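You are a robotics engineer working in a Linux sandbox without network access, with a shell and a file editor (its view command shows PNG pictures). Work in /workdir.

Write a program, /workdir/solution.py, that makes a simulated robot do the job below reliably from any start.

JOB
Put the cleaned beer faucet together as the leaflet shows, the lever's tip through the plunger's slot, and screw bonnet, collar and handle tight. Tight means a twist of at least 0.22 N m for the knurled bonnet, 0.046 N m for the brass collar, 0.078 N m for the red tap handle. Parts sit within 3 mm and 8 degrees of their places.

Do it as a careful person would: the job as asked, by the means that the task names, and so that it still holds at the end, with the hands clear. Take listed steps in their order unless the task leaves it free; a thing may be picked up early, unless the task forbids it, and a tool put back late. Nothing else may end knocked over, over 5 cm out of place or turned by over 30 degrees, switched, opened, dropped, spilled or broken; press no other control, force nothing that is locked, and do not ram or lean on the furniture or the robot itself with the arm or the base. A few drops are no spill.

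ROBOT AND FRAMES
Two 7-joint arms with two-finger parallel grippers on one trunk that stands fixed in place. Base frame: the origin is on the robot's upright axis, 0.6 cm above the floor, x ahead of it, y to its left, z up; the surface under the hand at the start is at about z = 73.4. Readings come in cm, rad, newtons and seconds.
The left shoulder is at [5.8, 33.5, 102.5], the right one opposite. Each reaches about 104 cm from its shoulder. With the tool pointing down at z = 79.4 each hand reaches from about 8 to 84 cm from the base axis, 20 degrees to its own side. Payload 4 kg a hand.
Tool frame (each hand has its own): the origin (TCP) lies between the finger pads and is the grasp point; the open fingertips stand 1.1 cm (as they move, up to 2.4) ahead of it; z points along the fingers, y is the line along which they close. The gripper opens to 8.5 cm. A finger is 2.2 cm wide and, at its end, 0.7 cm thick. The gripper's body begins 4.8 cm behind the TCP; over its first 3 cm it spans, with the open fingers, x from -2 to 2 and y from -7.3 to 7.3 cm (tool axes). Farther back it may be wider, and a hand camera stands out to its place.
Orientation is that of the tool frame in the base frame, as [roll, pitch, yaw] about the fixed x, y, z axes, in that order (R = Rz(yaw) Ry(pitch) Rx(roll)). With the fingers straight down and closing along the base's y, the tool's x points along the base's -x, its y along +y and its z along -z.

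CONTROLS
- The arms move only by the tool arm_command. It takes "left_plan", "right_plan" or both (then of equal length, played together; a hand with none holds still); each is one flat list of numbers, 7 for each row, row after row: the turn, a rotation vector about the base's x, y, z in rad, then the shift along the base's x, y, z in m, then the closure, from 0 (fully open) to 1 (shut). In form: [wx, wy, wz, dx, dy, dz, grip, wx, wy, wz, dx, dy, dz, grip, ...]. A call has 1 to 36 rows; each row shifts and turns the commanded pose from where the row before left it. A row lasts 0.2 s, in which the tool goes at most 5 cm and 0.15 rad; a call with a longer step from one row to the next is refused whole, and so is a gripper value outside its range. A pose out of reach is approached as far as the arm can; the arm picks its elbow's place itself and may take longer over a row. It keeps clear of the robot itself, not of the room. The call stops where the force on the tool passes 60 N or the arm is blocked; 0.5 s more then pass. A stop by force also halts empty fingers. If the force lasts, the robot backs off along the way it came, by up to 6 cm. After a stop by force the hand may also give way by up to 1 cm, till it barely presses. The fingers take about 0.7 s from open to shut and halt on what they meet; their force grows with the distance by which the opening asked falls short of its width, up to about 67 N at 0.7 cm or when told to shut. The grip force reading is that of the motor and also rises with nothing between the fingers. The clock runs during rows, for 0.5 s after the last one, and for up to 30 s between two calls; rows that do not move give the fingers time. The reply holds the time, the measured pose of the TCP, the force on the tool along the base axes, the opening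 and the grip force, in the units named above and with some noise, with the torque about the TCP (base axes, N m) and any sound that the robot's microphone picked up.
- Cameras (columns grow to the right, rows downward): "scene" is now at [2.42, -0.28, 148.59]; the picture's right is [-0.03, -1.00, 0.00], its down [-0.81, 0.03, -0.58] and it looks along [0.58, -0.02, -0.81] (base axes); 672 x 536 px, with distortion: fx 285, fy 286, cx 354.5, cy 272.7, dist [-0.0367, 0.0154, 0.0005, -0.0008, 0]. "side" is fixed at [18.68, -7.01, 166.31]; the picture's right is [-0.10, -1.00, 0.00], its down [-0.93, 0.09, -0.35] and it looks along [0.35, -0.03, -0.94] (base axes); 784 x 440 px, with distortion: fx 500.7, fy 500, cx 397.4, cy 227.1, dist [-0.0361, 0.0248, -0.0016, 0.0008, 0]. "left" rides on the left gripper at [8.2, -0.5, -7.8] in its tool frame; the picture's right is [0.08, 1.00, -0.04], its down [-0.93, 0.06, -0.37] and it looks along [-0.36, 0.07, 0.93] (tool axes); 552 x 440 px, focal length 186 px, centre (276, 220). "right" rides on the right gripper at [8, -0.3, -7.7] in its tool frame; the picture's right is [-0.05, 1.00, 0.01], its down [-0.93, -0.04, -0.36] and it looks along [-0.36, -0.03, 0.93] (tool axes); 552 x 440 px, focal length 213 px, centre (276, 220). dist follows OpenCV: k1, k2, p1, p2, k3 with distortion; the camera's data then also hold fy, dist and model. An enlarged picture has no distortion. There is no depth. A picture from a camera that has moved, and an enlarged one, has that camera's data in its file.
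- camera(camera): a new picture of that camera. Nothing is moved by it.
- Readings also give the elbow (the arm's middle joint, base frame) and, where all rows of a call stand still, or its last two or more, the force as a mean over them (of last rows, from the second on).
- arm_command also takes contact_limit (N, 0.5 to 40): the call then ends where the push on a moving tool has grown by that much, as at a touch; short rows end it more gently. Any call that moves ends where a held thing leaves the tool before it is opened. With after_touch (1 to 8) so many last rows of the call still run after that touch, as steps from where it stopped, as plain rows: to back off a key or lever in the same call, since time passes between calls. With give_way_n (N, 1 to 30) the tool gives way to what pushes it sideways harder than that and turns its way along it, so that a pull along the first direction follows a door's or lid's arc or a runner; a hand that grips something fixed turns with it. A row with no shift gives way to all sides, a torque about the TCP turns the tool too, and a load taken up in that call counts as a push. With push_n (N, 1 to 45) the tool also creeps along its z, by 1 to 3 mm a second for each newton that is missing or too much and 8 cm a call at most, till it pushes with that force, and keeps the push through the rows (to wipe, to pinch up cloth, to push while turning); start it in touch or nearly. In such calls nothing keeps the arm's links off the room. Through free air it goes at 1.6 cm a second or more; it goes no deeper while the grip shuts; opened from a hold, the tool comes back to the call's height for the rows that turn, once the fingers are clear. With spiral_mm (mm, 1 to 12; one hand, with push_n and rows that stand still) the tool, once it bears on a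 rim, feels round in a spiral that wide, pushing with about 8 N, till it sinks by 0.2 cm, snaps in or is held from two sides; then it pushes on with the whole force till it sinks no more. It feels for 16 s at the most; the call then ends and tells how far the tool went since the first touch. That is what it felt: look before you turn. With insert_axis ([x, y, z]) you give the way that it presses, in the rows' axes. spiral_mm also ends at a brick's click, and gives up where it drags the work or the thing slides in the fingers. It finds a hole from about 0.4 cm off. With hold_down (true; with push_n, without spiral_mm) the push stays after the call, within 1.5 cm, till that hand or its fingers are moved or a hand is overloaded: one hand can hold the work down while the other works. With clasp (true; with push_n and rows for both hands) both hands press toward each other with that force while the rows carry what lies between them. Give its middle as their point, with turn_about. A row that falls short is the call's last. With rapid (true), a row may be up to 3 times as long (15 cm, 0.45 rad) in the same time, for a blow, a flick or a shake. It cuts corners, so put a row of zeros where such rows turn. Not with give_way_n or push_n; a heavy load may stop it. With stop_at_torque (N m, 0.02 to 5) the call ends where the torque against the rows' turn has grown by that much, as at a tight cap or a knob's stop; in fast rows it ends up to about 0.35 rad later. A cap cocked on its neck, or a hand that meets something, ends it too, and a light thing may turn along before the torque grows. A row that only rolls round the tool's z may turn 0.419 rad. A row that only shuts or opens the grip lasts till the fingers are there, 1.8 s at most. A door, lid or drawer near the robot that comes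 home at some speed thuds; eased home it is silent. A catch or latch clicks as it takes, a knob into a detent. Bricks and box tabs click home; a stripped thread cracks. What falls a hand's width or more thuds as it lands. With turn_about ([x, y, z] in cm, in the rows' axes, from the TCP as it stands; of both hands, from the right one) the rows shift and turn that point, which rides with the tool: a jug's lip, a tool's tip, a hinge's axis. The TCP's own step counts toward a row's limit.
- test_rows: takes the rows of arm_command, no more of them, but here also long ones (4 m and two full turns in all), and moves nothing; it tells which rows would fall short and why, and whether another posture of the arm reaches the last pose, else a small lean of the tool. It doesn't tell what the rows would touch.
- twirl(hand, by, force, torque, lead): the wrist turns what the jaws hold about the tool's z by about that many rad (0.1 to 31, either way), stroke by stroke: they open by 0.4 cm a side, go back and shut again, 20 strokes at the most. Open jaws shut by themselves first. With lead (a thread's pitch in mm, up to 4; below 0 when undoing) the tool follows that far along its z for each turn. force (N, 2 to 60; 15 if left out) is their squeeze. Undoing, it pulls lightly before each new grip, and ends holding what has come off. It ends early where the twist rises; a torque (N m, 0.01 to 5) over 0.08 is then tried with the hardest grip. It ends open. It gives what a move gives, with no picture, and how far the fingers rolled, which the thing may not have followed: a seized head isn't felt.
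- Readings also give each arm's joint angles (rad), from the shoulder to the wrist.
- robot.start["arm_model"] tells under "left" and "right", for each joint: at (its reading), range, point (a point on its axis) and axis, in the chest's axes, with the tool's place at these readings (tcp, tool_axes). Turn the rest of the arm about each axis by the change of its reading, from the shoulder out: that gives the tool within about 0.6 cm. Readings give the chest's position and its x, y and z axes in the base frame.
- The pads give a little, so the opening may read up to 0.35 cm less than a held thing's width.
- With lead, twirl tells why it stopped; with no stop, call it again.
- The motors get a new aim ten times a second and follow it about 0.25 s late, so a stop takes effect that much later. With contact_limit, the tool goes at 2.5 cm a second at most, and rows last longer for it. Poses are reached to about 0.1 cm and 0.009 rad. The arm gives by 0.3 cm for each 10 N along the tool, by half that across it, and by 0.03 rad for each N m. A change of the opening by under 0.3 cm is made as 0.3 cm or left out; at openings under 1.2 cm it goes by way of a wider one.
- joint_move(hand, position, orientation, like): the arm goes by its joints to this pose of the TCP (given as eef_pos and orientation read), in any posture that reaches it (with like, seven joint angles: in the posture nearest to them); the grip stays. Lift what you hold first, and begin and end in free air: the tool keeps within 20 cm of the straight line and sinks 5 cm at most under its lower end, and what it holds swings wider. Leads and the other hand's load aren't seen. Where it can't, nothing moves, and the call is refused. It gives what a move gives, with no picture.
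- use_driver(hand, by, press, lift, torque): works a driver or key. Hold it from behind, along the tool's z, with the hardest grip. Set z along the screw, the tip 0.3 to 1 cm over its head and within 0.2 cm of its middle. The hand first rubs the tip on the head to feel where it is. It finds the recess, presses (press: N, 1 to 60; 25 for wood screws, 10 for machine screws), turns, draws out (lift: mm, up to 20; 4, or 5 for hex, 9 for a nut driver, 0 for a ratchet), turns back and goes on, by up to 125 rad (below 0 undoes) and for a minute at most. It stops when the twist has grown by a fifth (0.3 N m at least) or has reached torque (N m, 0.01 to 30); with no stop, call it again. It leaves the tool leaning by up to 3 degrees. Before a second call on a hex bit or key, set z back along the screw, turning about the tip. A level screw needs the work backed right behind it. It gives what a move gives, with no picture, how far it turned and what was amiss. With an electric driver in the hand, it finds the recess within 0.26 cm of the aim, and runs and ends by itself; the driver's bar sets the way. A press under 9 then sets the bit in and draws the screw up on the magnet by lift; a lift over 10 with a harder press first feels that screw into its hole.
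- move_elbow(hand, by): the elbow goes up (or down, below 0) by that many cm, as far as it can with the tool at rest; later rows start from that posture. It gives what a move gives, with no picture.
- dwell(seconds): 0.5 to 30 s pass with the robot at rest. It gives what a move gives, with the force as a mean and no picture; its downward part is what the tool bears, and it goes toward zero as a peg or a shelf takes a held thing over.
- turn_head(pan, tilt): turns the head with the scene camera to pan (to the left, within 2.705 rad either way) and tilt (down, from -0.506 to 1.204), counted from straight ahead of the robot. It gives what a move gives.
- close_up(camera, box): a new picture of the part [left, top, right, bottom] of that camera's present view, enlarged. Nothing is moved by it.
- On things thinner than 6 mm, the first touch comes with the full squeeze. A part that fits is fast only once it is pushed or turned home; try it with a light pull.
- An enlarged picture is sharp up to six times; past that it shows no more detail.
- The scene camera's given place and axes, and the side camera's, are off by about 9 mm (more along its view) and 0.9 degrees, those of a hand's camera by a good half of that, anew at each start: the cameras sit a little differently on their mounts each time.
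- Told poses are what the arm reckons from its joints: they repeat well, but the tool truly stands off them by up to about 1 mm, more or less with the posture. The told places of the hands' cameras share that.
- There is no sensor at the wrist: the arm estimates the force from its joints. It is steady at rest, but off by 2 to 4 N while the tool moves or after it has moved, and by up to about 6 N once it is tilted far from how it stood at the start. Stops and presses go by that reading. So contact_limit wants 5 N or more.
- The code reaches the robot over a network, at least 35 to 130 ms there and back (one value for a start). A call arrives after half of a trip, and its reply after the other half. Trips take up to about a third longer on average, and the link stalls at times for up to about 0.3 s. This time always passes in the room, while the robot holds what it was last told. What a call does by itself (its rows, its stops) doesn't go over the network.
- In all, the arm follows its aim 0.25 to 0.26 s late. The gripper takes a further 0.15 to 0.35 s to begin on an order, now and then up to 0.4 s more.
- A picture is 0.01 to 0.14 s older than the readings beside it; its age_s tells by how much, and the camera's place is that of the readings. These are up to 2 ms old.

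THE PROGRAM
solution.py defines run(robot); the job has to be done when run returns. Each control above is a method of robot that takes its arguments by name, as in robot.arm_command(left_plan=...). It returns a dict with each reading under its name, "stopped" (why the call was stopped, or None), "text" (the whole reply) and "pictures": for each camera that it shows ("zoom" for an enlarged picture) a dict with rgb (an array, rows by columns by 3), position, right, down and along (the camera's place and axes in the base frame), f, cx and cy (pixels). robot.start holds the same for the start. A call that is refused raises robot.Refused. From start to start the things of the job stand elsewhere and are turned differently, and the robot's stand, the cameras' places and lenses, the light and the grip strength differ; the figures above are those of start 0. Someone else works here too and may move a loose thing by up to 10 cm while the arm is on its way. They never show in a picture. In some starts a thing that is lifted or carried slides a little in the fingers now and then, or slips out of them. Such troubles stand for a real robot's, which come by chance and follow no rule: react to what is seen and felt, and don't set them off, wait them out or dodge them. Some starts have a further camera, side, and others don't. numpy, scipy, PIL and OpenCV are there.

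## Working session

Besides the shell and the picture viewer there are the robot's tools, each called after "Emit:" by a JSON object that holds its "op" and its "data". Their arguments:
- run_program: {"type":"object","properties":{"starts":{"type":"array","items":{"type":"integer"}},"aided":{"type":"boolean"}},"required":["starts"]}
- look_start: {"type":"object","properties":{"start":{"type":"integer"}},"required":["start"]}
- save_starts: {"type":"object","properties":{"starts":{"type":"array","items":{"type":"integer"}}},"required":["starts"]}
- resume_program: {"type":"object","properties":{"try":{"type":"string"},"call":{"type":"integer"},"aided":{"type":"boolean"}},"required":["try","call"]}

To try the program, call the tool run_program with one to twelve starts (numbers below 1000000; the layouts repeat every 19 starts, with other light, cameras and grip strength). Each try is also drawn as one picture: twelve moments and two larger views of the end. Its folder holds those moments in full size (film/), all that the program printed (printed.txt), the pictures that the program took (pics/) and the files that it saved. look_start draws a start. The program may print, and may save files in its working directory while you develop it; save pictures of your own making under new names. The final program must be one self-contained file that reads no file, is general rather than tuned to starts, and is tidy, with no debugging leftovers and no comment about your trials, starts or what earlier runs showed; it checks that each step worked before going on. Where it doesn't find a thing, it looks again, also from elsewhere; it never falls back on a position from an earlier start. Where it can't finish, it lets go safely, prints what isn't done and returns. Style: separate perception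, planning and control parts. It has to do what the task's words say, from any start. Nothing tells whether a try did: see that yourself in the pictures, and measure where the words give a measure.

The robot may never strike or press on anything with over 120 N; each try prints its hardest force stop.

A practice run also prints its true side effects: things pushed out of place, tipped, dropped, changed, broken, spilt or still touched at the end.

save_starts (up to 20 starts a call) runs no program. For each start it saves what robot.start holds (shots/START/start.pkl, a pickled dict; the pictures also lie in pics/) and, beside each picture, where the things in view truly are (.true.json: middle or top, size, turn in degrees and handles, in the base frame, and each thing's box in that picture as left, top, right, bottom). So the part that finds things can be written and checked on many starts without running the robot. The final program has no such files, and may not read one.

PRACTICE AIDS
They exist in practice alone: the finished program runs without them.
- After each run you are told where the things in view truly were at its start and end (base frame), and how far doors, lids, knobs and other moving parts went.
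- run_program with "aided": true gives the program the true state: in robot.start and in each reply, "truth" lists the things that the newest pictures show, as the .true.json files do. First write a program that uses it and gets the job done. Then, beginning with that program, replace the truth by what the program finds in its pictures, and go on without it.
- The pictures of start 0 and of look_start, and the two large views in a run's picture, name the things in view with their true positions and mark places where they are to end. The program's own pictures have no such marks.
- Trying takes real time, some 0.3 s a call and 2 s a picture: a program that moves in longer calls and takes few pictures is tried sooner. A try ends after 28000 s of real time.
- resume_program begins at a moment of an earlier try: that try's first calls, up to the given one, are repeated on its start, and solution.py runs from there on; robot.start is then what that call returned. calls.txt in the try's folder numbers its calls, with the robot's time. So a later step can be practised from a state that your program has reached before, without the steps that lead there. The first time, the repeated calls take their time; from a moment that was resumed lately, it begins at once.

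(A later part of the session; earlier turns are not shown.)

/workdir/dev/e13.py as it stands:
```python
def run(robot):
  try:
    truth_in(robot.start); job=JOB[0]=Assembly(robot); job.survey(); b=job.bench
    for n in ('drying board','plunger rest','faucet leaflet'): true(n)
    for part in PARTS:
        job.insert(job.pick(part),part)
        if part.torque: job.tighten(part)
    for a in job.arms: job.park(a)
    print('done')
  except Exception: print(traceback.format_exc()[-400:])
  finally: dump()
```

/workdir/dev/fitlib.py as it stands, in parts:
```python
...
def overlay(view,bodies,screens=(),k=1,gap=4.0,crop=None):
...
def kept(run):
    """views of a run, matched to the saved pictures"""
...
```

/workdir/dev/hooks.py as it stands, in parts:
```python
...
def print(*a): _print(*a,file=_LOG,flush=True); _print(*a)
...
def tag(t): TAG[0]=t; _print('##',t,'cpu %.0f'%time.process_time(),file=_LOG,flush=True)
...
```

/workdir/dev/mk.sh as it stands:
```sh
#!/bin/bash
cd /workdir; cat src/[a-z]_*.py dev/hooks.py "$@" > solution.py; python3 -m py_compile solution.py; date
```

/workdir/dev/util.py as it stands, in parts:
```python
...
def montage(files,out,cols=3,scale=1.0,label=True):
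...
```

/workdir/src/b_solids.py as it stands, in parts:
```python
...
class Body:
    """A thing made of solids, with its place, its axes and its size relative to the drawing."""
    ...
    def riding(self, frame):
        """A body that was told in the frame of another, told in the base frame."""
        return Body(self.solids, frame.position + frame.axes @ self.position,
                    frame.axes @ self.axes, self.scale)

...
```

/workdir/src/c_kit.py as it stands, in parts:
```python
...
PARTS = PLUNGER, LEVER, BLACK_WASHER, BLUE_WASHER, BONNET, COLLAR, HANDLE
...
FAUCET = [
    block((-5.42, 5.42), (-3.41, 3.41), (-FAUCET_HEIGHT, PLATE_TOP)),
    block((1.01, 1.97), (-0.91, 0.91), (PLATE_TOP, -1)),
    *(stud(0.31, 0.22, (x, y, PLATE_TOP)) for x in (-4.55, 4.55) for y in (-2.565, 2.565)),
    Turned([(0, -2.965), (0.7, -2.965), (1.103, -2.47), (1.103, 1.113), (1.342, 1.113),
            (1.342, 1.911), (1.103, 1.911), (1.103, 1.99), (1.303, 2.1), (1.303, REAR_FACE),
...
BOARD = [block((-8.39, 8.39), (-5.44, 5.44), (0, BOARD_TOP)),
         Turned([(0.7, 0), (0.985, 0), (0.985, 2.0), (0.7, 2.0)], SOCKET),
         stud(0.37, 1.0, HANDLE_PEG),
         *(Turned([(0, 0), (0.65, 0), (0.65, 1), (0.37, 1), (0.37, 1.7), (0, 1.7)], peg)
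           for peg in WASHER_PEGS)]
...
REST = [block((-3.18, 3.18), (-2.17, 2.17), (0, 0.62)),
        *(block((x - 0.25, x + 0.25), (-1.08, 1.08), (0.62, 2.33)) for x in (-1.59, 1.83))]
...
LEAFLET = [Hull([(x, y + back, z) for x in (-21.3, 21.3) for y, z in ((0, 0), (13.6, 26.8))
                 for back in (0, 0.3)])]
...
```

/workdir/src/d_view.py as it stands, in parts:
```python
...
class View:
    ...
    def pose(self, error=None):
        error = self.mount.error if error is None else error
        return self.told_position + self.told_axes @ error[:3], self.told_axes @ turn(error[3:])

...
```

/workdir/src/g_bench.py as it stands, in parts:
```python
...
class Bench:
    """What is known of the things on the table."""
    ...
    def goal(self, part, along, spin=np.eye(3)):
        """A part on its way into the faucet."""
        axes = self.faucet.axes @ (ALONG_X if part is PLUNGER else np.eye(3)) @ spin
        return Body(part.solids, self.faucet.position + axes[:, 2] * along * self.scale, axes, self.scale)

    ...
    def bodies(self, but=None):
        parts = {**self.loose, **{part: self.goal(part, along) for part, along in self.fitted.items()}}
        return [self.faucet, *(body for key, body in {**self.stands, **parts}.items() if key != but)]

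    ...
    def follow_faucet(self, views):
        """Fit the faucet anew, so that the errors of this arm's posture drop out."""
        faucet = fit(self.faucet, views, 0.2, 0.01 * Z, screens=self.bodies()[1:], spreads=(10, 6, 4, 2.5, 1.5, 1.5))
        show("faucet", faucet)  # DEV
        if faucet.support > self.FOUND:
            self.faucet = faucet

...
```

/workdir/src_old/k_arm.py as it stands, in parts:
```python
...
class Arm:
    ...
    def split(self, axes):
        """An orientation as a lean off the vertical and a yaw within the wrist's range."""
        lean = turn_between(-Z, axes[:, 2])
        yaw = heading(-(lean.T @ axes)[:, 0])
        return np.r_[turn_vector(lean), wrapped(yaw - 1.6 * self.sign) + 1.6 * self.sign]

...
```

Emit:
{"op": "run_program", "data": {"starts": [8,11,13,16], "aided": true}}

```text
start 8: the program ran to its end; ended at 35 s after 14 calls; force stops 0; side effects: none; picture: runs/019_start8/film.png
truly, at the start (base frame, cm): valve plunger middle [78.0, -14.0, 76.3], turned -100.0 degrees; ball lever middle [61.5, 29.1, 78.2], turned -60.0 degrees; black ball washer middle [54.6, 27.5, 75.9], turned -101.0 degrees; blue friction washer middle [54.0, 33.3, 75.8], turned 127.0 degrees; knurled bonnet middle [52.9, 40.3, 75.8], turned -177.0 degrees; brass collar middle [60.2, 34.9, 75.1], turned 128.0 degrees; red tap handle middle [57.5, 38.3, 78.9], turned 166.0 degrees; drying board middle [56.7, 33.6, 75.2], turned -81.0 degrees
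truly, at the end (base frame, cm): valve plunger middle [78.0, -14.0, 76.3], turned -100.0 degrees; ball lever middle [61.5, 29.1, 78.2], turned -60.0 degrees; black ball washer middle [54.6, 27.5, 75.9], turned -101.0 degrees; blue friction washer middle [54.0, 33.3, 75.8], turned 127.0 degrees; knurled bonnet middle [52.9, 40.3, 75.8], turned -177.0 degrees; brass collar middle [60.2, 34.9, 75.1], turned 128.0 degrees; red tap handle middle [57.5, 38.3, 78.9], turned 166.0 degrees; plunger rest middle [78.1, -13.0, 75.0], turned -100.0 degrees; faucet leaflet middle [82.1, 20.4, 88.0], turned -84.0 degrees; drying board middle [56.7, 33.6, 75.2], turned -81.0 degrees; white spacer middle [57.9, -35.7, 75.5], turned -51.0 degrees
); job.survey(); b=job.bench
                                                       ~~~~~~~~~~^^
  File "solution.py", line 1307, in survey
    self.park(far)
    ~~~~~~~~~^^^^^
  File "solution.py", line 1279, in park
    arm.go(overhead(arm, arm.pose, self.bench.ceiling()), rest=0)
                                   ^^^^^^^^^^^^^^^^^^
AttributeError: 'NoneType' object has no attribute 'ceiling'

start 11: the program ran to its end; ended at 26 s after 14 calls; force stops 0; side effects: none; picture: runs/019_start11/film.png
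truly, at the start (base frame, cm): valve plunger middle [55.9, -30.3, 76.9], turned -109.0 degrees; ball lever middle [74.7, 6.2, 78.8], turned -73.0 degrees; black ball washer middle [68.8, 4.4, 76.5], turned 106.0 degrees; blue friction washer middle [67.2, 10.2, 76.4], turned -68.0 degrees; knurled bonnet middle [66.0, 14.3, 76.4], turned 160.0 degrees; brass collar middle [71.7, 12.5, 75.7], turned -123.0 degrees; red tap handle middle [70.9, 19.3, 79.5], turned -166.0 degrees; plunger rest middle [56.2, -29.3, 75.5], turned -109.0 degrees; faucet leaflet middle [89.7, -20.0, 87.1], turned -110.0 degrees; drying board middle [70.1, 11.0, 75.8], turned -73.0 degrees
truly, at the end (base frame, cm): valve plunger middle [55.9, -30.3, 76.9], turned -109.0 degrees; ball lever middle [74.7, 6.2, 78.8], turned -73.0 degrees; black ball washer middle [68.8, 4.4, 76.5], turned 106.0 degrees; blue friction washer middle [67.2, 10.2, 76.4], turned -68.0 degrees; knurled bonnet middle [66.0, 14.3, 76.4], turned 160.0 degrees; brass collar middle [71.7, 12.5, 75.7], turned -123.0 degrees; red tap handle middle [70.9, 19.3, 79.5], turned -166.0 degrees; white spacer middle [36.0, -60.5, 76.2], turned -105.0 degrees; white spacer middle [42.1, -62.7, 76.2], turned -141.0 degrees; drying board middle [70.1, 11.0, 75.8], turned -73.0 degrees; rubber bumper middle [37.3, -70.5, 75.2], turned -105.0 degrees; rubber bumper middle [45.0, -72.6, 75.2], turned -105.0 degrees; black rod grip middle [54.7, -75.1, 78.3], turned -105.0 degrees; scrap tray middle [62.0, -59.6, 75.7], turned -160.0 degrees; plunger rest middle [56.2, -29.3, 75.5], turned -109.0 degrees; faucet leaflet middle [89.7, -20.0, 87.1], turned -110.0 degrees
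); job.survey(); b=job.bench
                                                       ~~~~~~~~~~^^
  File "solution.py", line 1307, in survey
    self.park(far)
    ~~~~~~~~~^^^^^
  File "solution.py", line 1279, in park
    arm.go(overhead(arm, arm.pose, self.bench.ceiling()), rest=0)
                                   ^^^^^^^^^^^^^^^^^^
AttributeError: 'NoneType' object has no attribute 'ceiling'

start 13: the program ran to its end; ended at 29 s after 14 calls; force stops 0; side effects: none; picture: runs/019_start13/film.png
truly, at the start (base frame, cm): valve plunger middle [59.0, -24.1, 76.1], turned -54.0 degrees; ball lever middle [42.1, 13.1, 77.9], turned -122.0 degrees; black ball washer middle [37.1, 16.3, 75.7], turned -124.0 degrees; blue friction washer middle [40.0, 21.1, 75.6], turned 84.0 degrees; knurled bonnet middle [44.1, 24.6, 75.6], turned -36.0 degrees; brass collar middle [43.1, 15.9, 74.9], turned 163.0 degrees; red tap handle middle [48.1, 22.9, 78.6], turned 113.0 degrees; drying board middle [42.6, 19.5, 75.0], turned -122.0 degrees
truly, at the end (base frame, cm): valve plunger middle [59.0, -24.1, 76.1], turned -54.0 degrees; ball lever middle [42.1, 13.1, 77.9], turned -122.0 degrees; black ball washer middle [37.1, 16.3, 75.7], turned -124.0 degrees; blue friction washer middle [40.0, 21.1, 75.6], turned 84.0 degrees; knurled bonnet middle [44.1, 24.6, 75.6], turned -36.0 degrees; brass collar middle [43.1, 15.9, 74.9], turned 163.0 degrees; red tap handle middle [48.1, 22.9, 78.6], turned 113.0 degrees; drying board middle [42.6, 19.5, 75.0], turned -122.0 degrees; white spacer middle [48.5, -55.1, 75.5], turned -46.0 degrees; white spacer middle [47.8, -63.7, 75.5], turned -125.0 degrees; rubber bumper middle [53.8, -68.4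, 74.4], turned -82.0 degrees; rubber bumper middle [61.7, -67.2, 74.4], turned -82.0 degrees; scrap tray middle [63.2, -51.6, 74.9], turned -72.0 degrees; plunger rest middle [58.4, -23.3, 74.8], turned -54.0 degrees; black rod grip middle [71.6, -65.7, 77.1], turned -82.0 degrees; faucet leaflet middle [87.2, 4.1, 87.2], turned -84.0 degrees
); job.survey(); b=job.bench
                                                       ~~~~~~~~~~^^
  File "solution.py", line 1307, in survey
    self.park(far)
    ~~~~~~~~~^^^^^
  File "solution.py", line 1279, in park
    arm.go(overhead(arm, arm.pose, self.bench.ceiling()), rest=0)
                                   ^^^^^^^^^^^^^^^^^^
AttributeError: 'NoneType' object has no attribute 'ceiling'

start 16: the program ran to its end; ended at 27 s after 14 calls; force stops 0; side effects: none; picture: runs/019_start16/film.png
truly, at the start (base frame, cm): valve plunger middle [63.1, -37.9, 76.9], turned -98.0 degrees; ball lever middle [73.1, -3.3, 78.4], turned 7.0 degrees; black ball washer middle [67.9, -3.4, 76.5], turned -69.0 degrees; blue friction washer middle [66.3, 1.6, 76.4], turned -52.0 degrees; knurled bonnet middle [63.3, 6.9, 76.4], turned 166.0 degrees; brass collar middle [70.1, 3.8, 75.8], turned -73.0 degrees; red tap handle middle [70.3, 9.8, 79.3], turned -43.0 degrees; drying board middle [68.8, 2.5, 75.8], turned -71.0 degrees; plunger rest middle [63.2, -37.0, 75.6], turned -98.0 degrees
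truly, at the end (base frame, cm): valve plunger middle [63.1, -37.9, 76.9], turned -98.0 degrees; ball lever middle [73.1, -3.3, 78.4], turned 7.0 degrees; black ball washer middle [67.9, -3.4, 76.5], turned -69.0 degrees; blue friction washer middle [66.3, 1.6, 76.4], turned -52.0 degrees; knurled bonnet middle [63.3, 6.9, 76.4], turned 166.0 degrees; brass collar middle [70.1, 3.8, 75.8], turned -73.0 degrees; red tap handle middle [70.3, 9.8, 79.3], turned -43.0 degrees; white spacer middle [33.6, -62.2, 76.4], turned -145.0 degrees; scrap tray middle [49.7, -68.2, 75.9], turned -163.0 degrees; white spacer middle [34.8, -73.3, 76.4], turned -104.0 degrees; drying board middle [68.8, 2.5, 75.8], turned -71.0 degrees; rubber bumper middle [33.1, -80.1, 75.3], turned -104.0 degrees; rubber bumper middle [40.9, -82.0, 75.3], turned -104.0 degrees; black rod grip middle [50.6, -84.4, 78.5], turned -104.0 degrees; plunger rest middle [63.2, -37.0, 75.6], turned -98.0 degrees; faucet leaflet middle [81.3, -36.0, 86.8], turned -101.0 degrees
); job.survey(); b=job.bench
                                                       ~~~~~~~~~~^^
  File "solution.py", line 1307, in survey
    self.park(far)
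    ~~~~~~~~~^^^^^
  File "solution.py", line 1279, in park
    arm.go(overhead(arm, arm.pose, self.bench.ceiling()), rest=0)
                                   ^^^^^^^^^^^^^^^^^^
AttributeError: 'NoneType' object has no attribute 'ceiling'
```

```bash
cd /workdir; for s in 8 13; do grep -v view runs/019_start$s/log.txt | head -6 | cut -c1-300; done; sed -i 's/^        far, near = sorted/        self.bench = Bench(rough)\n        far, near = sorted/' src/m_job.py; dev/mk.sh dev/e13.py
```

```text
  [12.3] l  {'position': [40.0, 58.0, 100.0], 'orientation': [3.142, 0.0, -0.942], 'like': [-0.6, 0.35, 0.0, 1.65, 0.0, 1.15, 1.55]} p[ 40.05  58.02 100.02] lean[ 0.004 -0.002] yaw2.201 f[2.3 0.7 0.3] w8.51 g0.1 J[-0.6  0.3  0.   1.6 -0.   1.2  1.6] 
  [16.3] r n17 d[  2.53 -54.73  -8.17]  p[ 39.99 -58.06 100.02] lean[ 0.003 -0.003] yaw-2.197 f[-0.7 -1.6 -0.7] w8.51 g0.0 J[-0.2  0.4  0.7  1.7 -0.2  1.2  1.8] 
## survey cpu 0
    FIT rough [66.357 12.748 81.19 ] x [ 0.11 -0.99  0.  ] z [0. 0. 1.] s1.059 sup0.74 
## fingers cpu 10
  [31.7] r n17 d[16.36 58.75 -5.81]  p[56.32  0.73 94.21] lean[0.001 0.002] yaw-1.196 f[-0.5 -0.4 -0.4] w8.51 g0.1 J[ 0.7  0.8  0.2  1.  -0.2  1.4  1.5] 
  [7.8] l  {'position': [40.0, 58.0, 100.0], 'orientation': [3.142, 0.0, -0.942], 'like': [-0.6, 0.35, 0.0, 1.65, 0.0, 1.15, 1.55]} p[ 39.95  57.97 100.01] lean[0.001 0.003] yaw2.198 f[ 1.9 -1.1  1.8] w8.51 g0.0 J[-0.6  0.3  0.   1.6 -0.   1.2  1.6] 
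  [11.8] r n17 d[  2.92 -51.59 -12.77]  p[ 39.93 -57.94  99.92] lean[-0.004  0.004] yaw-2.203 f[ 0.8 -0.7  1.1] w8.51 g0.0 J[-0.1  0.4  0.7  1.7 -0.2  1.2  1.8] 
## survey cpu 0
    FIT rough [56.57  -3.867 81.19 ] x [ 0.14 -0.99  0.  ] z [0. 0. 1.] s1.070 sup0.77 
## fingers cpu 10
  [26.0] l n14 d[  6.62 -49.84  -5.82]  p[46.6   8.18 94.09] lean[-0.004  0.002] yaw1.198 f[-0.6  0.4  0.9] w8.51 g0.1 J[ 0.3  0.5 -0.4  1.6  0.2  1.1  1.2] 
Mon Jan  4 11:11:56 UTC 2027
```

Emit:
{"op": "run_program", "data": {"starts": [8,11,13], "aided": true}}

```text
start 8: the program ran to its end; ended at 224 s after 106 calls; force stops 0; side effects: faucet lever is still touched; picture: runs/020_start8/film.png
truly, at the start (base frame, cm): valve plunger middle [78.0, -14.0, 76.3], turned -100.0 degrees; ball lever middle [61.5, 29.1, 78.2], turned -60.0 degrees; black ball washer middle [54.6, 27.5, 75.9], turned -101.0 degrees; blue friction washer middle [54.0, 33.3, 75.8], turned 127.0 degrees; knurled bonnet middle [52.9, 40.3, 75.8], turned -177.0 degrees; brass collar middle [60.2, 34.9, 75.1], turned 128.0 degrees; red tap handle middle [57.5, 38.3, 78.9], turned 166.0 degrees; drying board middle [56.7, 33.6, 75.2], turned -81.0 degrees
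truly, at the end (base frame, cm): valve plunger middle [66.2, 9.8, 81.9], turned -84.0 degrees; ball lever middle [66.0, 11.3, 89.3], turned -67.0 degrees; black ball washer middle [54.6, 27.5, 75.9], turned -101.0 degrees; blue friction washer middle [53.9, 33.3, 75.8], turned 127.0 degrees; knurled bonnet middle [52.9, 40.3, 75.8], turned -178.0 degrees; brass collar middle [60.1, 34.9, 75.1], turned 128.0 degrees; red tap handle middle [57.5, 38.3, 78.9], turned 166.0 degrees; faucet leaflet middle [82.1, 20.4, 88.0], turned -84.0 degrees; drying board middle [56.7, 33.6, 75.2], turned -82.0 degrees; white spacer middle [56.0, -50.9, 75.5], turned -135.0 degrees; plunger rest middle [78.1, -13.0, 75.0], turned -101.0 degrees; rubber bumper middle [60.6, -52.5, 74.7], turned -84.0 degrees; white spacer middle [57.9, -35.7, 75.5], turned -51.0 degrees; rubber bumper middle [68.5, -51.7, 74.7], turned -84.0 degrees; red player middle [62.3, -78.7, 74.8], turned -84.0 degrees; red player middle [70.2, -77.9, 74.8], turned -84.0 degrees
Traceback (most recent call last):
  File "solution.py", line 1524, in run
    job.insert(job.pick(part),part)
    ~~~~~~~~~~^^^^^^^^^^^^^^^^^^^^^
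  File "solution.py", line 1442, in insert
    raise Setback(f"the {part.name} doesn't go home")
<run_path>.Setback: the ball lever doesn't go home

start 11: the program ran to its end; ended at 706 s after 253 calls; force stops 0; side effects: none; picture: runs/020_start11/film.png
truly, at the start (base frame, cm): valve plunger middle [55.9, -30.3, 76.9], turned -109.0 degrees; ball lever middle [74.7, 6.2, 78.8], turned -73.0 degrees; black ball washer middle [68.8, 4.4, 76.5], turned 106.0 degrees; blue friction washer middle [67.2, 10.2, 76.4], turned -68.0 degrees; knurled bonnet middle [66.0, 14.3, 76.4], turned 160.0 degrees; brass collar middle [71.7, 12.5, 75.7], turned -123.0 degrees; red tap handle middle [70.9, 19.3, 79.5], turned -166.0 degrees; plunger rest middle [56.2, -29.3, 75.5], turned -109.0 degrees; faucet leaflet middle [89.7, -20.0, 87.1], turned -110.0 degrees; drying board middle [70.1, 11.0, 75.8], turned -73.0 degrees
truly, at the end (base frame, cm): valve plunger middle [64.5, -14.2, 82.6], turned -105.0 degrees; ball lever middle [64.9, -12.6, 85.6], turned -109.0 degrees; black ball washer middle [64.9, -12.6, 85.6], turned 147.0 degrees; blue friction washer middle [65.0, -12.6, 86.0], turned -56.0 degrees; knurled bonnet middle [64.9, -12.6, 85.4], turned 121.0 degrees; brass collar middle [64.9, -12.6, 87.4], turned 27.0 degrees; red tap handle middle [64.9, -12.6, 92.4], turned 58.0 degrees; white spacer middle [36.0, -60.5, 76.2], turned -105.0 degrees; white spacer middle [42.1, -62.7, 76.2], turned -141.0 degrees; rubber bumper middle [37.3, -70.5, 75.2], turned -105.0 degrees; rubber bumper middle [45.0, -72.6, 75.2], turned -105.0 degrees; black rod grip middle [54.7, -75.1, 78.3], turned -105.0 degrees; scrap tray middle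 [62.0, -59.6, 75.7], turned -160.0 degrees; plunger rest middle [56.2, -29.3, 75.5], turned -109.0 degrees
done

start 13: the program ran to its end; ended at 677 s after 230 calls; force stops 0; side effects: none; picture: runs/020_start13/film.png
truly, at the start (base frame, cm): valve plunger middle [59.0, -24.1, 76.1], turned -54.0 degrees; ball lever middle [42.1, 13.1, 77.9], turned -122.0 degrees; black ball washer middle [37.1, 16.3, 75.7], turned -124.0 degrees; blue friction washer middle [40.0, 21.1, 75.6], turned 84.0 degrees; knurled bonnet middle [44.1, 24.6, 75.6], turned -36.0 degrees; brass collar middle [43.1, 15.9, 74.9], turned 163.0 degrees; red tap handle middle [48.1, 22.9, 78.6], turned 113.0 degrees; drying board middle [42.6, 19.5, 75.0], turned -122.0 degrees
truly, at the end (base frame, cm): valve plunger middle [56.7, -5.9, 81.6], turned -82.0 degrees; ball lever middle [56.5, -4.2, 84.5], turned -86.0 degrees; black ball washer middle [56.5, -4.3, 84.4], turned -156.0 degrees; blue friction washer middle [56.4, -4.2, 84.8], turned -33.0 degrees; knurled bonnet middle [56.5, -4.3, 84.2], turned -42.0 degrees; brass collar middle [56.5, -4.2, 86.3], turned -2.0 degrees; red tap handle middle [56.5, -4.2, 91.0], turned -97.0 degrees; white spacer middle [48.5, -55.1, 75.5], turned -46.0 degrees; white spacer middle [47.8, -63.7, 75.5], turned -125.0 degrees; rubber bumper middle [53.8, -68.4, 74.4], turned -82.0 degrees; rubber bumper middle [61.7, -67.2, 74.4], turned -82.0 degrees; scrap tray middle [63.2, -51.6, 74.9], turned -72.0 degrees; black rod grip middle [71.6, -65.7, 77.1], turned -82.0 degrees
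done
```

```bash
cd /workdir; grep -E "^##|plan|along|  at |rolled|key|stopped|ound" runs/020_start11/log.txt | cut -c1-260 | sed -E "s/\{'by.*lead': 1.5\}//; s/lean.*J\[[^]]*\]//"; echo; grep -E "  at |key|stopped|spiral|TRUE ball" runs/020_start8/log.txt | cut -c1-420
```

```text
## survey cpu 0
## fingers cpu 10
## fingers cpu 11
## faucet cpu 13
## stock cpu 15
## pick valve plunger cpu 31
    plan valve plunger 0.16484806085865883 right [ 0.     0.     0.    -1.921]
## insert valve plunger cpu 32
    key -3.0000000000000004 [0.07 0.12 0.3  0.36 0.19 0.18 0.33 0.21 0.24 0.56 0.44 0.35 0.23 0.11 0.07 0.16 0.31 0.23 0.12 0.07 0.08]
    at [ 0.031 -0.03   0.031]
    along valve plunger -1.623810765162149
## pick ball lever cpu 33
    plan ball lever 1.1612709712425575 left [-0.1   -0.184  0.     2.643]
## insert ball lever cpu 34
    key -6.000000000000001 [0.31 0.33 0.3  0.26 0.26 0.29 0.39 0.5  0.57 0.54 0.47 0.37 0.28 0.22 0.17 0.17 0.17 0.19 0.22 0.27 0.3 ]
    at [ 0.032  0.019 -0.037]
    along ball lever -0.6125009695188977
## pick black ball washer cpu 35
    plan black ball washer 1.483202519346404 right [ 0.036 -0.06   0.    -2.593]
## insert black ball washer cpu 37
    at [-0.078 -0.002  0.024]
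    along black ball washer 2.2474709276308764
## pick blue friction washer cpu 38
    plan blue friction washer 2.166743402363627 right [ 0.123 -0.067  0.    -2.069]
## insert blue friction washer cpu 40
    at [ 0.019  0.033 -0.038]
    along blue friction washer 2.883445109322146
## pick knurled bonnet cpu 41
    plan knurled bonnet 1.7275029752175108 right [ 0.059 -0.201  0.     0.287]
## insert knurled bonnet cpu 43
    at [-0.045 -0.01   0.132]
    along knurled bonnet 1.767414583545648
## tighten knurled bonnet cpu 45
    along knurled bonnet 1.8037709407119564
  [320.8] r   p[ 64.92 -12.64  86.76]  fingers rolled: 16.93 | strokes: 6
    along knurled bonnet 1.346887913826685
  [343.0] r   p[ 64.92 -12.59  86.89]  fingers rolled: 0.367 | strokes: 2 | stopped: the twist at the wrist rose to
    along knurled bonnet 1.3587136974070504
  [357.4] r   p[ 64.92 -12.5   86.75]  fingers rolled: 0.017 | strokes: 2 | stopped: the twist at the wrist rose t
    along knurled bonnet 1.382854625262129
## pick brass collar cpu 46
    plan brass collar 2.210471741624646 left [ 0.152 -0.144  0.     0.811]
## insert brass collar cpu 47
    at [ 0.17  -0.08   0.056]
    along brass collar 4.476302124405516
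## tighten brass collar cpu 49
    along brass collar 4.578704346179976
  [474.2] r   p[ 64.89 -12.6   89.41]  fingers rolled: 16.93 | strokes: 6
    along brass collar 4.048345157194803
  [513.2] r   p[ 64.92 -12.56  89.5 ]  fingers rolled: 4.381 | strokes: 4 | stopped: the twist at the wrist rose to
    along brass collar 3.853943046976982
  [529.3] r   p[ 64.93 -12.58  89.58]  fingers rolled: 0.035 | strokes: 2 | stopped: the twist at the wrist rose to
    along brass collar 3.9332229395725777
## pick red tap handle cpu 50
    plan red tap handle 1.353247902893162 left [-0.238 -0.146  0.     2.12 ]
## insert red tap handle cpu 51
    at [ 0.122 -0.146 -0.206]
    along red tap handle 5.241536761870186
## tighten red tap handle cpu 53
    along red tap handle 4.903470681221009
  [644.2] r   p[ 64.96 -12.56  96.3 ]  fingers rolled: 16.755 | strokes: 6
    along red tap handle 4.665101821667515
  [684.5] r   p[ 64.92 -12.57  96.05]  fingers rolled: 4.416 | strokes: 4 | stopped: the twist at the wrist rose to
    along red tap handle 4.548750088988806
  [700.1] r   p[ 64.9  -12.51  95.97]  fingers rolled: 0.017 | strokes: 2 | stopped: the twist at the wrist rose
    along red tap handle 4.602005784316631

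    key -12.000000000000002 [0.13 0.11 0.1  0.13 0.22 0.45 0.62 0.19 0.05 0.06 0.06 0.07 0.09 0.09 0.25 0.37 0.24 0.15 0.12 0.11 0.21]
  [105.6] r n21 d[-0.59  5.54  0.  ] {'contact_limit': 8} p[66.63  2.4  83.24] lean[ 0.018 -0.138] yaw-1.466 f[-2.3 -0.9  2.2] w1.92 g49.2 J[ 0.7  1.1  0.4  0.8 -0.3  1.2  1.3] stopped in row 5 (right hand): the force on the tool changed by as much as was asked; the commanded pose now lies on the row's line, as far along as the tool got
    at [ 0.051 -0.087  4.52 ]
  [125.6] r n3 d[0. 0. 0.] {'push_n': 8, 'spiral_mm': 3, 'insert_axis': [-0.107, 0.994, -0.0]} p[66.24  6.86 83.36] lean[ 0.    -0.162] yaw-1.456 f[ 0.1 -8.  -1.1] w1.92 g49.0  the right tool went since the first touch: [0.06, 0.05, 0.07]
    at [ 0.058 -0.019  0.072]
    TRUE ball lever ([61.5, 29.1, 78.2], -60.0, 1, [74.8, 81.5])
    TRUE ball lever ([65.8, 11.4, 90.2], -62.0, 0, [86.9, 93.6])
    key 24.000000000000004 [0.19 0.16 0.15 0.12 0.07 0.06 0.06 0.1  0.14 0.19 0.22 0.23 0.24 0.26 0.29 0.35 0.41 0.51 0.59 0.55 0.38]
  [164.1] l n14 d[ 0.    0.   -3.48] {'contact_limit': 8} p[65.98 11.36 88.23] lean[ 0.011 -0.007] yaw1.681 f[ 1.  -0.7  1.5] w0.93 g57.3 J[ 0.3  0.9 -0.2  0.9  0.2  1.3  1. ] stopped in row 13 (left hand): the force on the tool changed by as much as was asked; the commanded pose now lies on the row's line, as far along as the tool got
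    at [-0.045  0.02   0.381]
  [181.4] l n3 d[0. 0. 0.] {'push_n': 8, 'spiral_mm': 3, 'insert_axis': [-0.0, -0.0, -1.0]} p[65.97 11.51 88.22] lean[-0.018 -0.01 ] yaw1.653 f[-0.5 -0.7  7. ] w0.93 g57.2  the left tool went since the first touch: [0.03, 0.15, -0.01]
    at [-0.009  0.024  0.371]
    TRUE ball lever ([66.0, 11.3, 90.2], -63.0, 0, [86.8, 93.5])
    key 21.0 [0.2  0.18 0.18 0.19 0.17 0.13 0.12 0.18 0.28 0.28 0.25 0.25 0.25 0.26 0.28 0.39 0.48 0.51 0.5  0.45 0.39]
  [194.1] l n14 d[ 0.    0.   -3.48] {'contact_limit': 8} p[65.97 11.39 88.2 ] lean[ 0.01  -0.005] yaw1.678 f[ 0.7 -0.7  2.3] w0.93 g57.7 J[ 0.3  0.9 -0.2  0.9  0.2  1.3  1. ] stopped in row 13 (left hand): the force on the tool changed by as much as was asked; the commanded pose now lies on the row's line, as far along as the tool got
    at [-0.05  -0.002  0.388]
  [201.4] l n3 d[0. 0. 0.] {'push_n': 8, 'spiral_mm': 3, 'insert_axis': [-0.0, -0.0, -1.0]} p[65.76 11.4  88.21] lean[ 0.007 -0.041] yaw1.669 f[-0.4 -0.3  8. ] w0.93 g57.7  the left tool went since the first touch: [-0.21, 0.03, 0.0] | stopped in row 3 (left hand): it sank and bears again, or is held from two sides; the commanded pose is now the measured one
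    at [-0.041  0.021  0.402]
    TRUE ball lever ([65.9, 11.4, 90.1], -67.0, 1, [86.8, 93.5])
    key 21.0 [0.15 0.13 0.13 0.12 0.1  0.08 0.07 0.08 0.1  0.13 0.16 0.18 0.24 0.29 0.36 0.45 0.54 0.55 0.39 0.27 0.25]
  [214.3] l n14 d[ 0.    0.   -3.48] {'contact_limit': 8} p[65.98 11.38 88.16] lean[ 0.009 -0.001] yaw1.677 f[-1.7  0.5  7.1] w0.93 g57.0 J[ 0.3  0.9 -0.2  0.9  0.2  1.3  1. ] stopped in row 14 (left hand): the force on the tool changed by as much as was asked; the commanded pose now lies on the row's line, as far along as the tool got
    at [-0.044 -0.018  0.33 ]
  [221.6] l n3 d[0. 0. 0.] {'push_n': 8, 'spiral_mm': 3, 'insert_axis': [-0.0, -0.0, -1.0]} p[65.79 11.42 88.17] lean[ 0.005 -0.032] yaw1.662 f[-0.3  1.1  6.9] w0.93 g57.1  the left tool went since the first touch: [-0.19, 0.05, -0.01] | stopped in row 3 (left hand): it sank and bears again, or is held from two sides; the commanded pose is now the measured one
    at [-0.056 -0.004  0.342]
```

View /workdir/runs/020_start11/film.png

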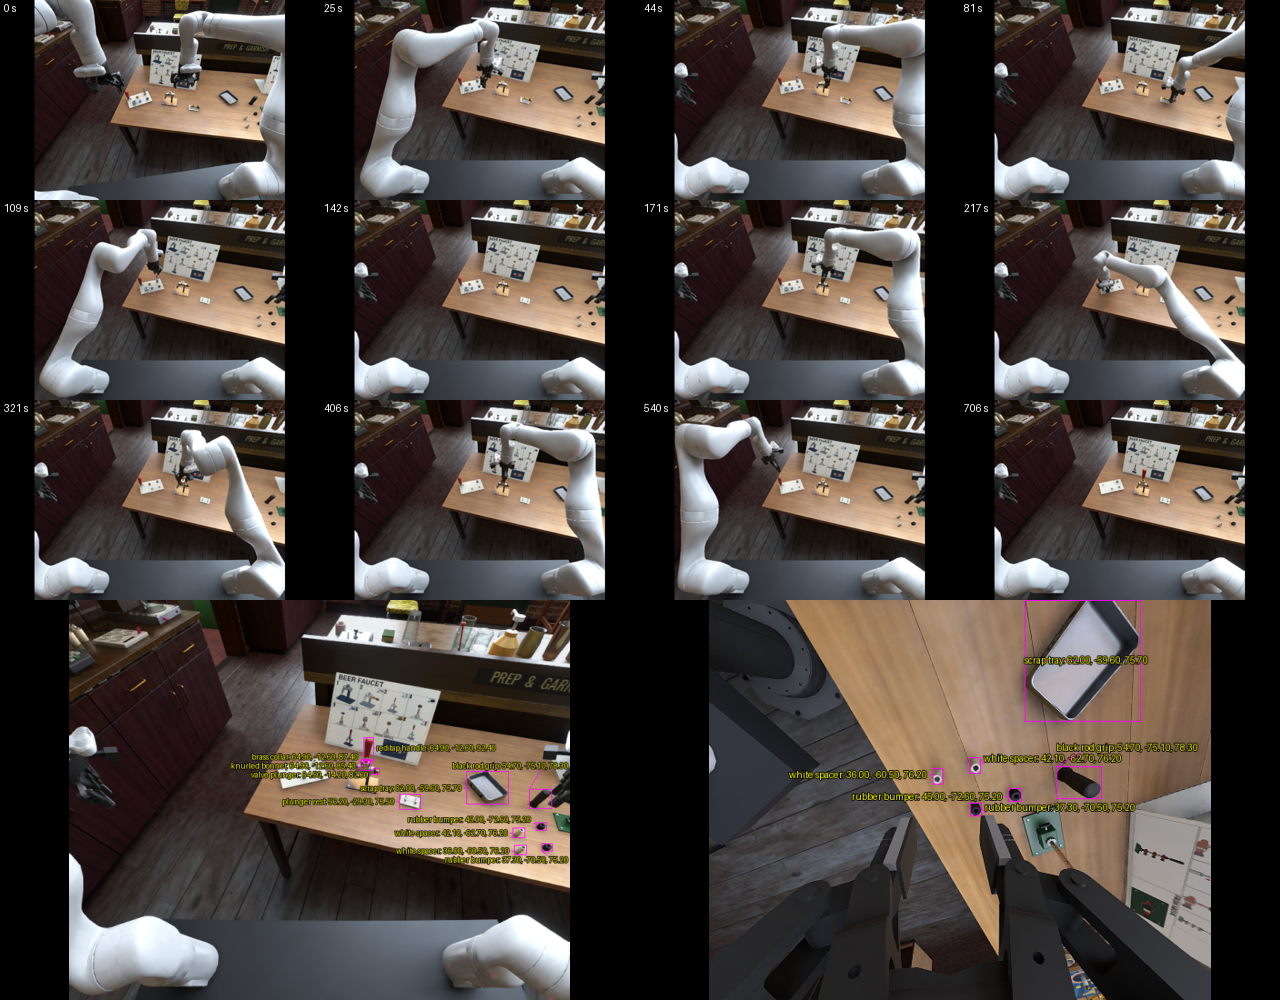

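```bash
cd /workdir; cat > dev/lg.sh <<'E'
#!/bin/bash
# lg.sh RUN from-pattern to-pattern
sed -n "/$2/,/$3/p" /workdir/runs/$1/log.txt | grep -v "  view " | sed -E 's/; the commanded pose.*//; s/J\[[^]]*\]//; s/ +/ /g; s/\[ /[/g; s/contact_limit/cl/' | cut -c1-${4:-200}
E
chmod +x dev/lg.sh; dev/lg.sh 020_start8 "## pick valve" "## pick ball"; for s in 11 13; do grep -E "TRUE|held same|held other|FIT stem" runs/020_start$s/log.txt | sed -E 's/ +/ /g; s/\[ /[/g; s/ x \[[^]]*\]//' | grep -v "TRUE" | awk '{printf "%s; ", $3 " " $NF}' ; echo; done
```

```text
## pick valve plunger cpu 32
 plan valve plunger 1.022910501878499 right [-0.025 -0.137 0. -1.751]
 [82.7] r n17 d[37.36 41.18 -11.6 ] p[77.23 -16.87 88.42] lean[-0.025 -0.137] yaw-1.753 f[1.2 -0.6 -0.8] w3.0 g0.0 
 FIT valve plunger [78.515 -10.722 76.35 ] x [-0. -0. -1.] z [-0.177 -0.984 0. ] s1.054 sup0.60 0.6 0.62 [0.67 0.55 0.35] ERR[-0.07 0.01 0.05]
 FIT valve plunger [80.141 -9.899 76.35 ] x [-0. -0. -1.] z [-0.261 -0.965 0. ] s1.054 sup0.07 0.23 0.15 [1.17 1.22 1.16] ERR[1.27 0.9 0.05]
 [84.2] r n3 d[-0.13 0.01 -6.53] p[77.15 -16.81 81.9 ] lean[-0.025 -0.137] yaw-1.753 f[0.4 -0.7 -1.7] w3.0 g0.0 
 FIT valve plunger [78.496 -10.729 76.35 ] x [-0. -0. -1.] z [-0.176 -0.984 0. ] s1.054 sup0.65 0.65 0.7 [0.68 0.53 0.3 ] ERR[-0.09 0. 0.05]
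 [87.3] r n11 d[-0.01 -0.01 -4.2 ] {'cl': 10} p[77.14 -16.84 77.67] lean[-0.025 -0.137] yaw-1.753 f[1. -1. -2.8] w3.0 g0.0 
 [88.3] r n2 d[0.03 -0.02 0. ] p[77.16 -16.84 77.71] lean[-0.026 -0.139] yaw-1.753 f[1. -1. -2.7] w3.0 g0.0 
 [90.6] r n3 d[0. 0. 0.] p[77.24 -16.85 77.74] lean[-0.022 -0.138] yaw-1.742 f[0.8 -1.1 -1.8] w1.92 g48.8 
 TRUE valve plunger ([78.0, -13.9, 76.4], -102.0, 3, [75.4, 77.5])
 [93.2] r n10 d[-0.02 0.02 4.2 ] {'cl': 20} p[77.2 -16.84 81.91] lean[-0.024 -0.138] yaw-1.744 f[-0.4 -2.2 -0.9] w1.92 g48.7 
## insert valve plunger cpu 33
 [95.6] r n9 d[-13.78 17.36 6.48] p[63.43 0.6 88.46] lean[0.012 -0.141] yaw-1.471 f[1.2 0. -1.5] w1.92 g48.7 
 [96.8] r n3 d[0. 0. -5.51] p[63.45 0.48 82.87] lean[0.013 -0.143] yaw-1.473 f[-1. -0.4 0. ] w1.92 g48.2 
 [97.9] r n2 d[3.45 0.35 0.49] p[66.92 0.84 83.37] lean[0.013 -0.143] yaw-1.472 f[-0.1 1. 1.6] w1.92 g48.4 
 FIT held was [6.252 -0.029 1.376] x [-0. -0.14 0.99] z [-1. 0.005 0.001] s1.054 sup0.00 
 FIT held same [6.244 -0.012 1.365] x [-0. -0.14 0.99] z [-1. 0.006 -0.004] s1.054 sup0.36 
 FIT held other [6.247 -0.012 1.361] x [-0.01 -0.14 0.99] z [-1. 0.006 -0.004] s1.054 sup0.36 
 TRUE valve plunger ([66.9, 3.8, 82.0], -86.0, 3, [81.0, 83.1])
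 FIT valve plunger [66.484 7.07 82.011] x [0. -0.01 -1. ] z [0.105 -0.994 0.006] s1.054 sup0.00 ERR[-0.07 -0.03 0.03]
 key -12.000000000000002 [0.13 0.11 0.1 0.13 0.22 0.45 0.62 0.19 0.05 0.06 0.06 0.07 0.09 0.09 0.25 0.37 0.24 0.15 0.12 0.11 0.21]
 FIT faucet [65.936 11.438 81.956] x [0.11 -0.99 0. ] z [0. 0. 1.] s1.054 sup0.66 
 [99.9] r n2 d[-0.11 0.68 -0.05] p[66.78 1.52 83.36] lean[0.021 -0.141] yaw-1.472 f[0.5 1. 1.7] w1.92 g48.7 
 [100.9] r n2 d[0. -0.04 -0.03] p[66.76 1.51 83.35] lean[0.021 -0.141] yaw-1.472 f[0.6 0.9 1.7] w1.92 g49.1 
 [101.9] r n2 d[-0.02 -0.01 -0.03] p[66.74 1.51 83.2 ] lean[0.021 -0.141] yaw-1.472 f[0.5 1.6 1.4] w1.92 g48.7 
 [102.9] r n2 d[-0.02 0. 0.05] p[66.76 1.5 83.3 ] lean[0.021 -0.141] yaw-1.472 f[0.7 1.3 1. ] w1.92 g48.8 
 [103.9] r n2 d[0.02 0.09 0. ] p[66.74 1.61 83.28] lean[0.021 -0.141] yaw-1.472 f[0.2 0.9 0.6] w1.92 g48.3 
 [105.6] r n21 d[-0.59 5.54 0. ] {'cl': 8} p[66.63 2.4 83.24] lean[0.018 -0.138] yaw-1.466 f[-2.3 -0.9 2.2] w1.92 g49.2 stopped in row 5 (right hand): the force on the tool changed by as much as was a
 at [0.051 -0.087 4.52 ]
 [125.6] r n3 d[0. 0. 0.] {'push_n': 8, 'spiral_mm': 3, 'insert_axis': [-0.107, 0.994, -0.0]} p[66.24 6.86 83.36] lean[0. -0.162] yaw-1.456 f[0.1 -8. -1.1] w1.92 g49.0 the right tool went since the fi
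 at [0.058 -0.019 0.072]
 [127.8] r n3 d[0. 0. 0.] p[66.26 6.86 83.36] lean[-0.001 -0.162] yaw-1.456 f[0. -2.1 -0.4] w3.0 g0.0 
 [129.2] r n4 d[0.02 0. 4.2 ] p[65.92 7.65 87.7 ] lean[0.01 -0.171] yaw-1.448 f[-0.1 -3.4 -0.3] w3.0 g0.1 
 [130.2] r n2 d[0.34 -0.79 -0.14] p[66.3 6.86 87.63] lean[0.002 -0.161] yaw-1.456 f[0.1 -2.2 -0.9] w3.0 g0.0 
 FIT faucet [65.903 11.449 81.998] x [0.11 -0.99 0. ] z [0. 0. 1.] s1.054 sup0.62 
 FIT valve plunger [65.717 13.147 81.996] x [-0. 0. -1.] z [0.109 -0.994 -0.003] s1.054 sup0.56 0.56 0.63 [0.78 0.66 0.43] ERR[-0.12 0.05 0.09]
 FIT valve plunger [65.713 13.162 81.997] x [-0. 0. -1.] z [0.109 -0.994 -0. ] s1.054 sup0.55 0.55 0.63 [0.78 0.65 0.44] ERR[-0.13 0.06 0.1 ]
 along valve plunger -1.6208783828237248
 TRUE valve plunger ([66.2, 9.8, 81.9], -84.0, 6, [80.8, 83.0])
## pick ball lever cpu 34
same sup0.70; other sup0.54; same sup0.41; other sup0.49; same sup0.72; other sup0.73; [64.905 sup0.56; [64.905 sup0.56; same sup0.66; other sup0.66; [64.889 sup0.67; [64.889 sup0.67; same sup0.11; other sup0.73; [64.893 sup0.69; [64.893 sup0.69; same sup0.87; other sup0.86; [64.867 sup0.64; [64.867 sup0.64; same sup0.58; other sup0.62; [64.964 sup0.38; [64.965 sup0.42; 
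same sup0.64; other sup0.66; same sup0.47; other sup0.47; same sup0.54; other sup0.54; [56.466 sup0.60; [56.466 sup0.60; same sup0.68; other sup0.67; [56.463 sup0.59; [56.463 sup0.59; same sup0.72; other sup0.70; [56.491 sup0.63; [56.491 sup0.63; same sup0.65; other sup0.66; [56.476 sup0.68; [56.476 sup0.68; same sup0.60; other sup0.63; [56.478 sup0.61; [56.478 sup0.61; 
```

```bash
cd /workdir/dev; export OMP_NUM_THREADS=1; cat >> fitlib.py <<'E'
QUIET=[False]
def note(*a):
    if not QUIET[0]: print('   ',*a)
def show(name,b): note('FIT',name,b.position,'x',np.round(b.axes[:,0],2),'z',b.axis,'s%.3f sup%.2f'%(b.scale,b.support),*[np.round(x,2) for x in getattr(b,'detail',())]); return b
NAMED={p.name:p for p in PARTS}
def bench_of(v):
    s=v.k['state']; b=Bench(Body(FAUCET,*s['faucet'])); b.table=s['table']
    b.stands={k:Body(dict(board=BOARD,rest=REST,leaflet=LEAFLET)[k],*x) for k,x in s['stands'].items()}
    b.loose={NAMED[k]:Body(NAMED[k].solids,*x) for k,x in s['loose'].items()}; b.fitted={NAMED[k]:x for k,x in s['fitted'].items()}
    return b
def part_of(v): return NAMED[v.tag.split(' ',1)[1]]
def held_of(v): return Body(part_of(v).solids,*v.k['state']['held']) if v.k['state']['held'] else None
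E
python3 - <<'E'
from fitlib import *
K=kept('020_start11'); ims=[];L=[]
for p in PARTS:
    V=[v for v in K if v.tag=='insert '+p.name]
    v=V[1]; b=bench_of(V[3]); ims.append(overlay(v,[b.faucet,*[b.goal(q,a) for q,a in b.fitted.items() if q is not p],held_of(v).riding(v.hand)]))
    v=V[2]; ims.append(overlay(v,[held_of(v).riding(v.hand)]))
    v=V[3]; b.follow_faucet([v]); ims.append(overlay(v,[b.goal(p,p.seat)],b.bodies(but=p)))
for p in PARTS[4:]:
    v=[v for v in K if v.tag=='tighten '+p.name][-1]; b=bench_of(v); b.follow_faucet([v]); ims.append(overlay(v,[b.goal(p,p.tight)],b.bodies(but=p)))
montage(ims,'../tmp/m.png',6,.6)
E
```

```text
    FIT faucet [ 64.894 -12.602  82.774] x [-0.26 -0.97  0.  ] z [0. 0. 1.] s1.076 sup0.66
    FIT faucet [ 64.895 -12.806  82.994] x [-0.26 -0.96  0.  ] z [0. 0. 1.] s1.076 sup0.60
    FIT faucet [ 64.874 -12.555  82.79 ] x [-0.26 -0.97  0.  ] z [0. 0. 1.] s1.076 sup0.65
    FIT faucet [ 64.875 -12.576  82.848] x [-0.26 -0.97  0.  ] z [0. 0. 1.] s1.076 sup0.66
    FIT faucet [ 64.908 -12.601  82.655] x [-0.25 -0.97  0.  ] z [0. 0. 1.] s1.076 sup0.68
    FIT faucet [ 64.899 -12.657  82.641] x [-0.27 -0.96  0.  ] z [0. 0. 1.] s1.076 sup0.62
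    FIT faucet [ 64.985 -12.716  83.128] x [-0.26 -0.97  0.  ] z [0. 0. 1.] s1.076 sup0.69
    FIT faucet [ 64.872 -12.585  82.697] x [-0.26 -0.97  0.  ] z [0. 0. 1.] s1.076 sup0.71
    FIT faucet [ 64.862 -12.559  82.79 ] x [-0.26 -0.97  0.  ] z [0. 0. 1.] s1.076 sup0.70
    FIT faucet [ 64.921 -12.565  82.814] x [-0.25 -0.97  0.  ] z [0. 0. 1.] s1.076 sup0.69
```

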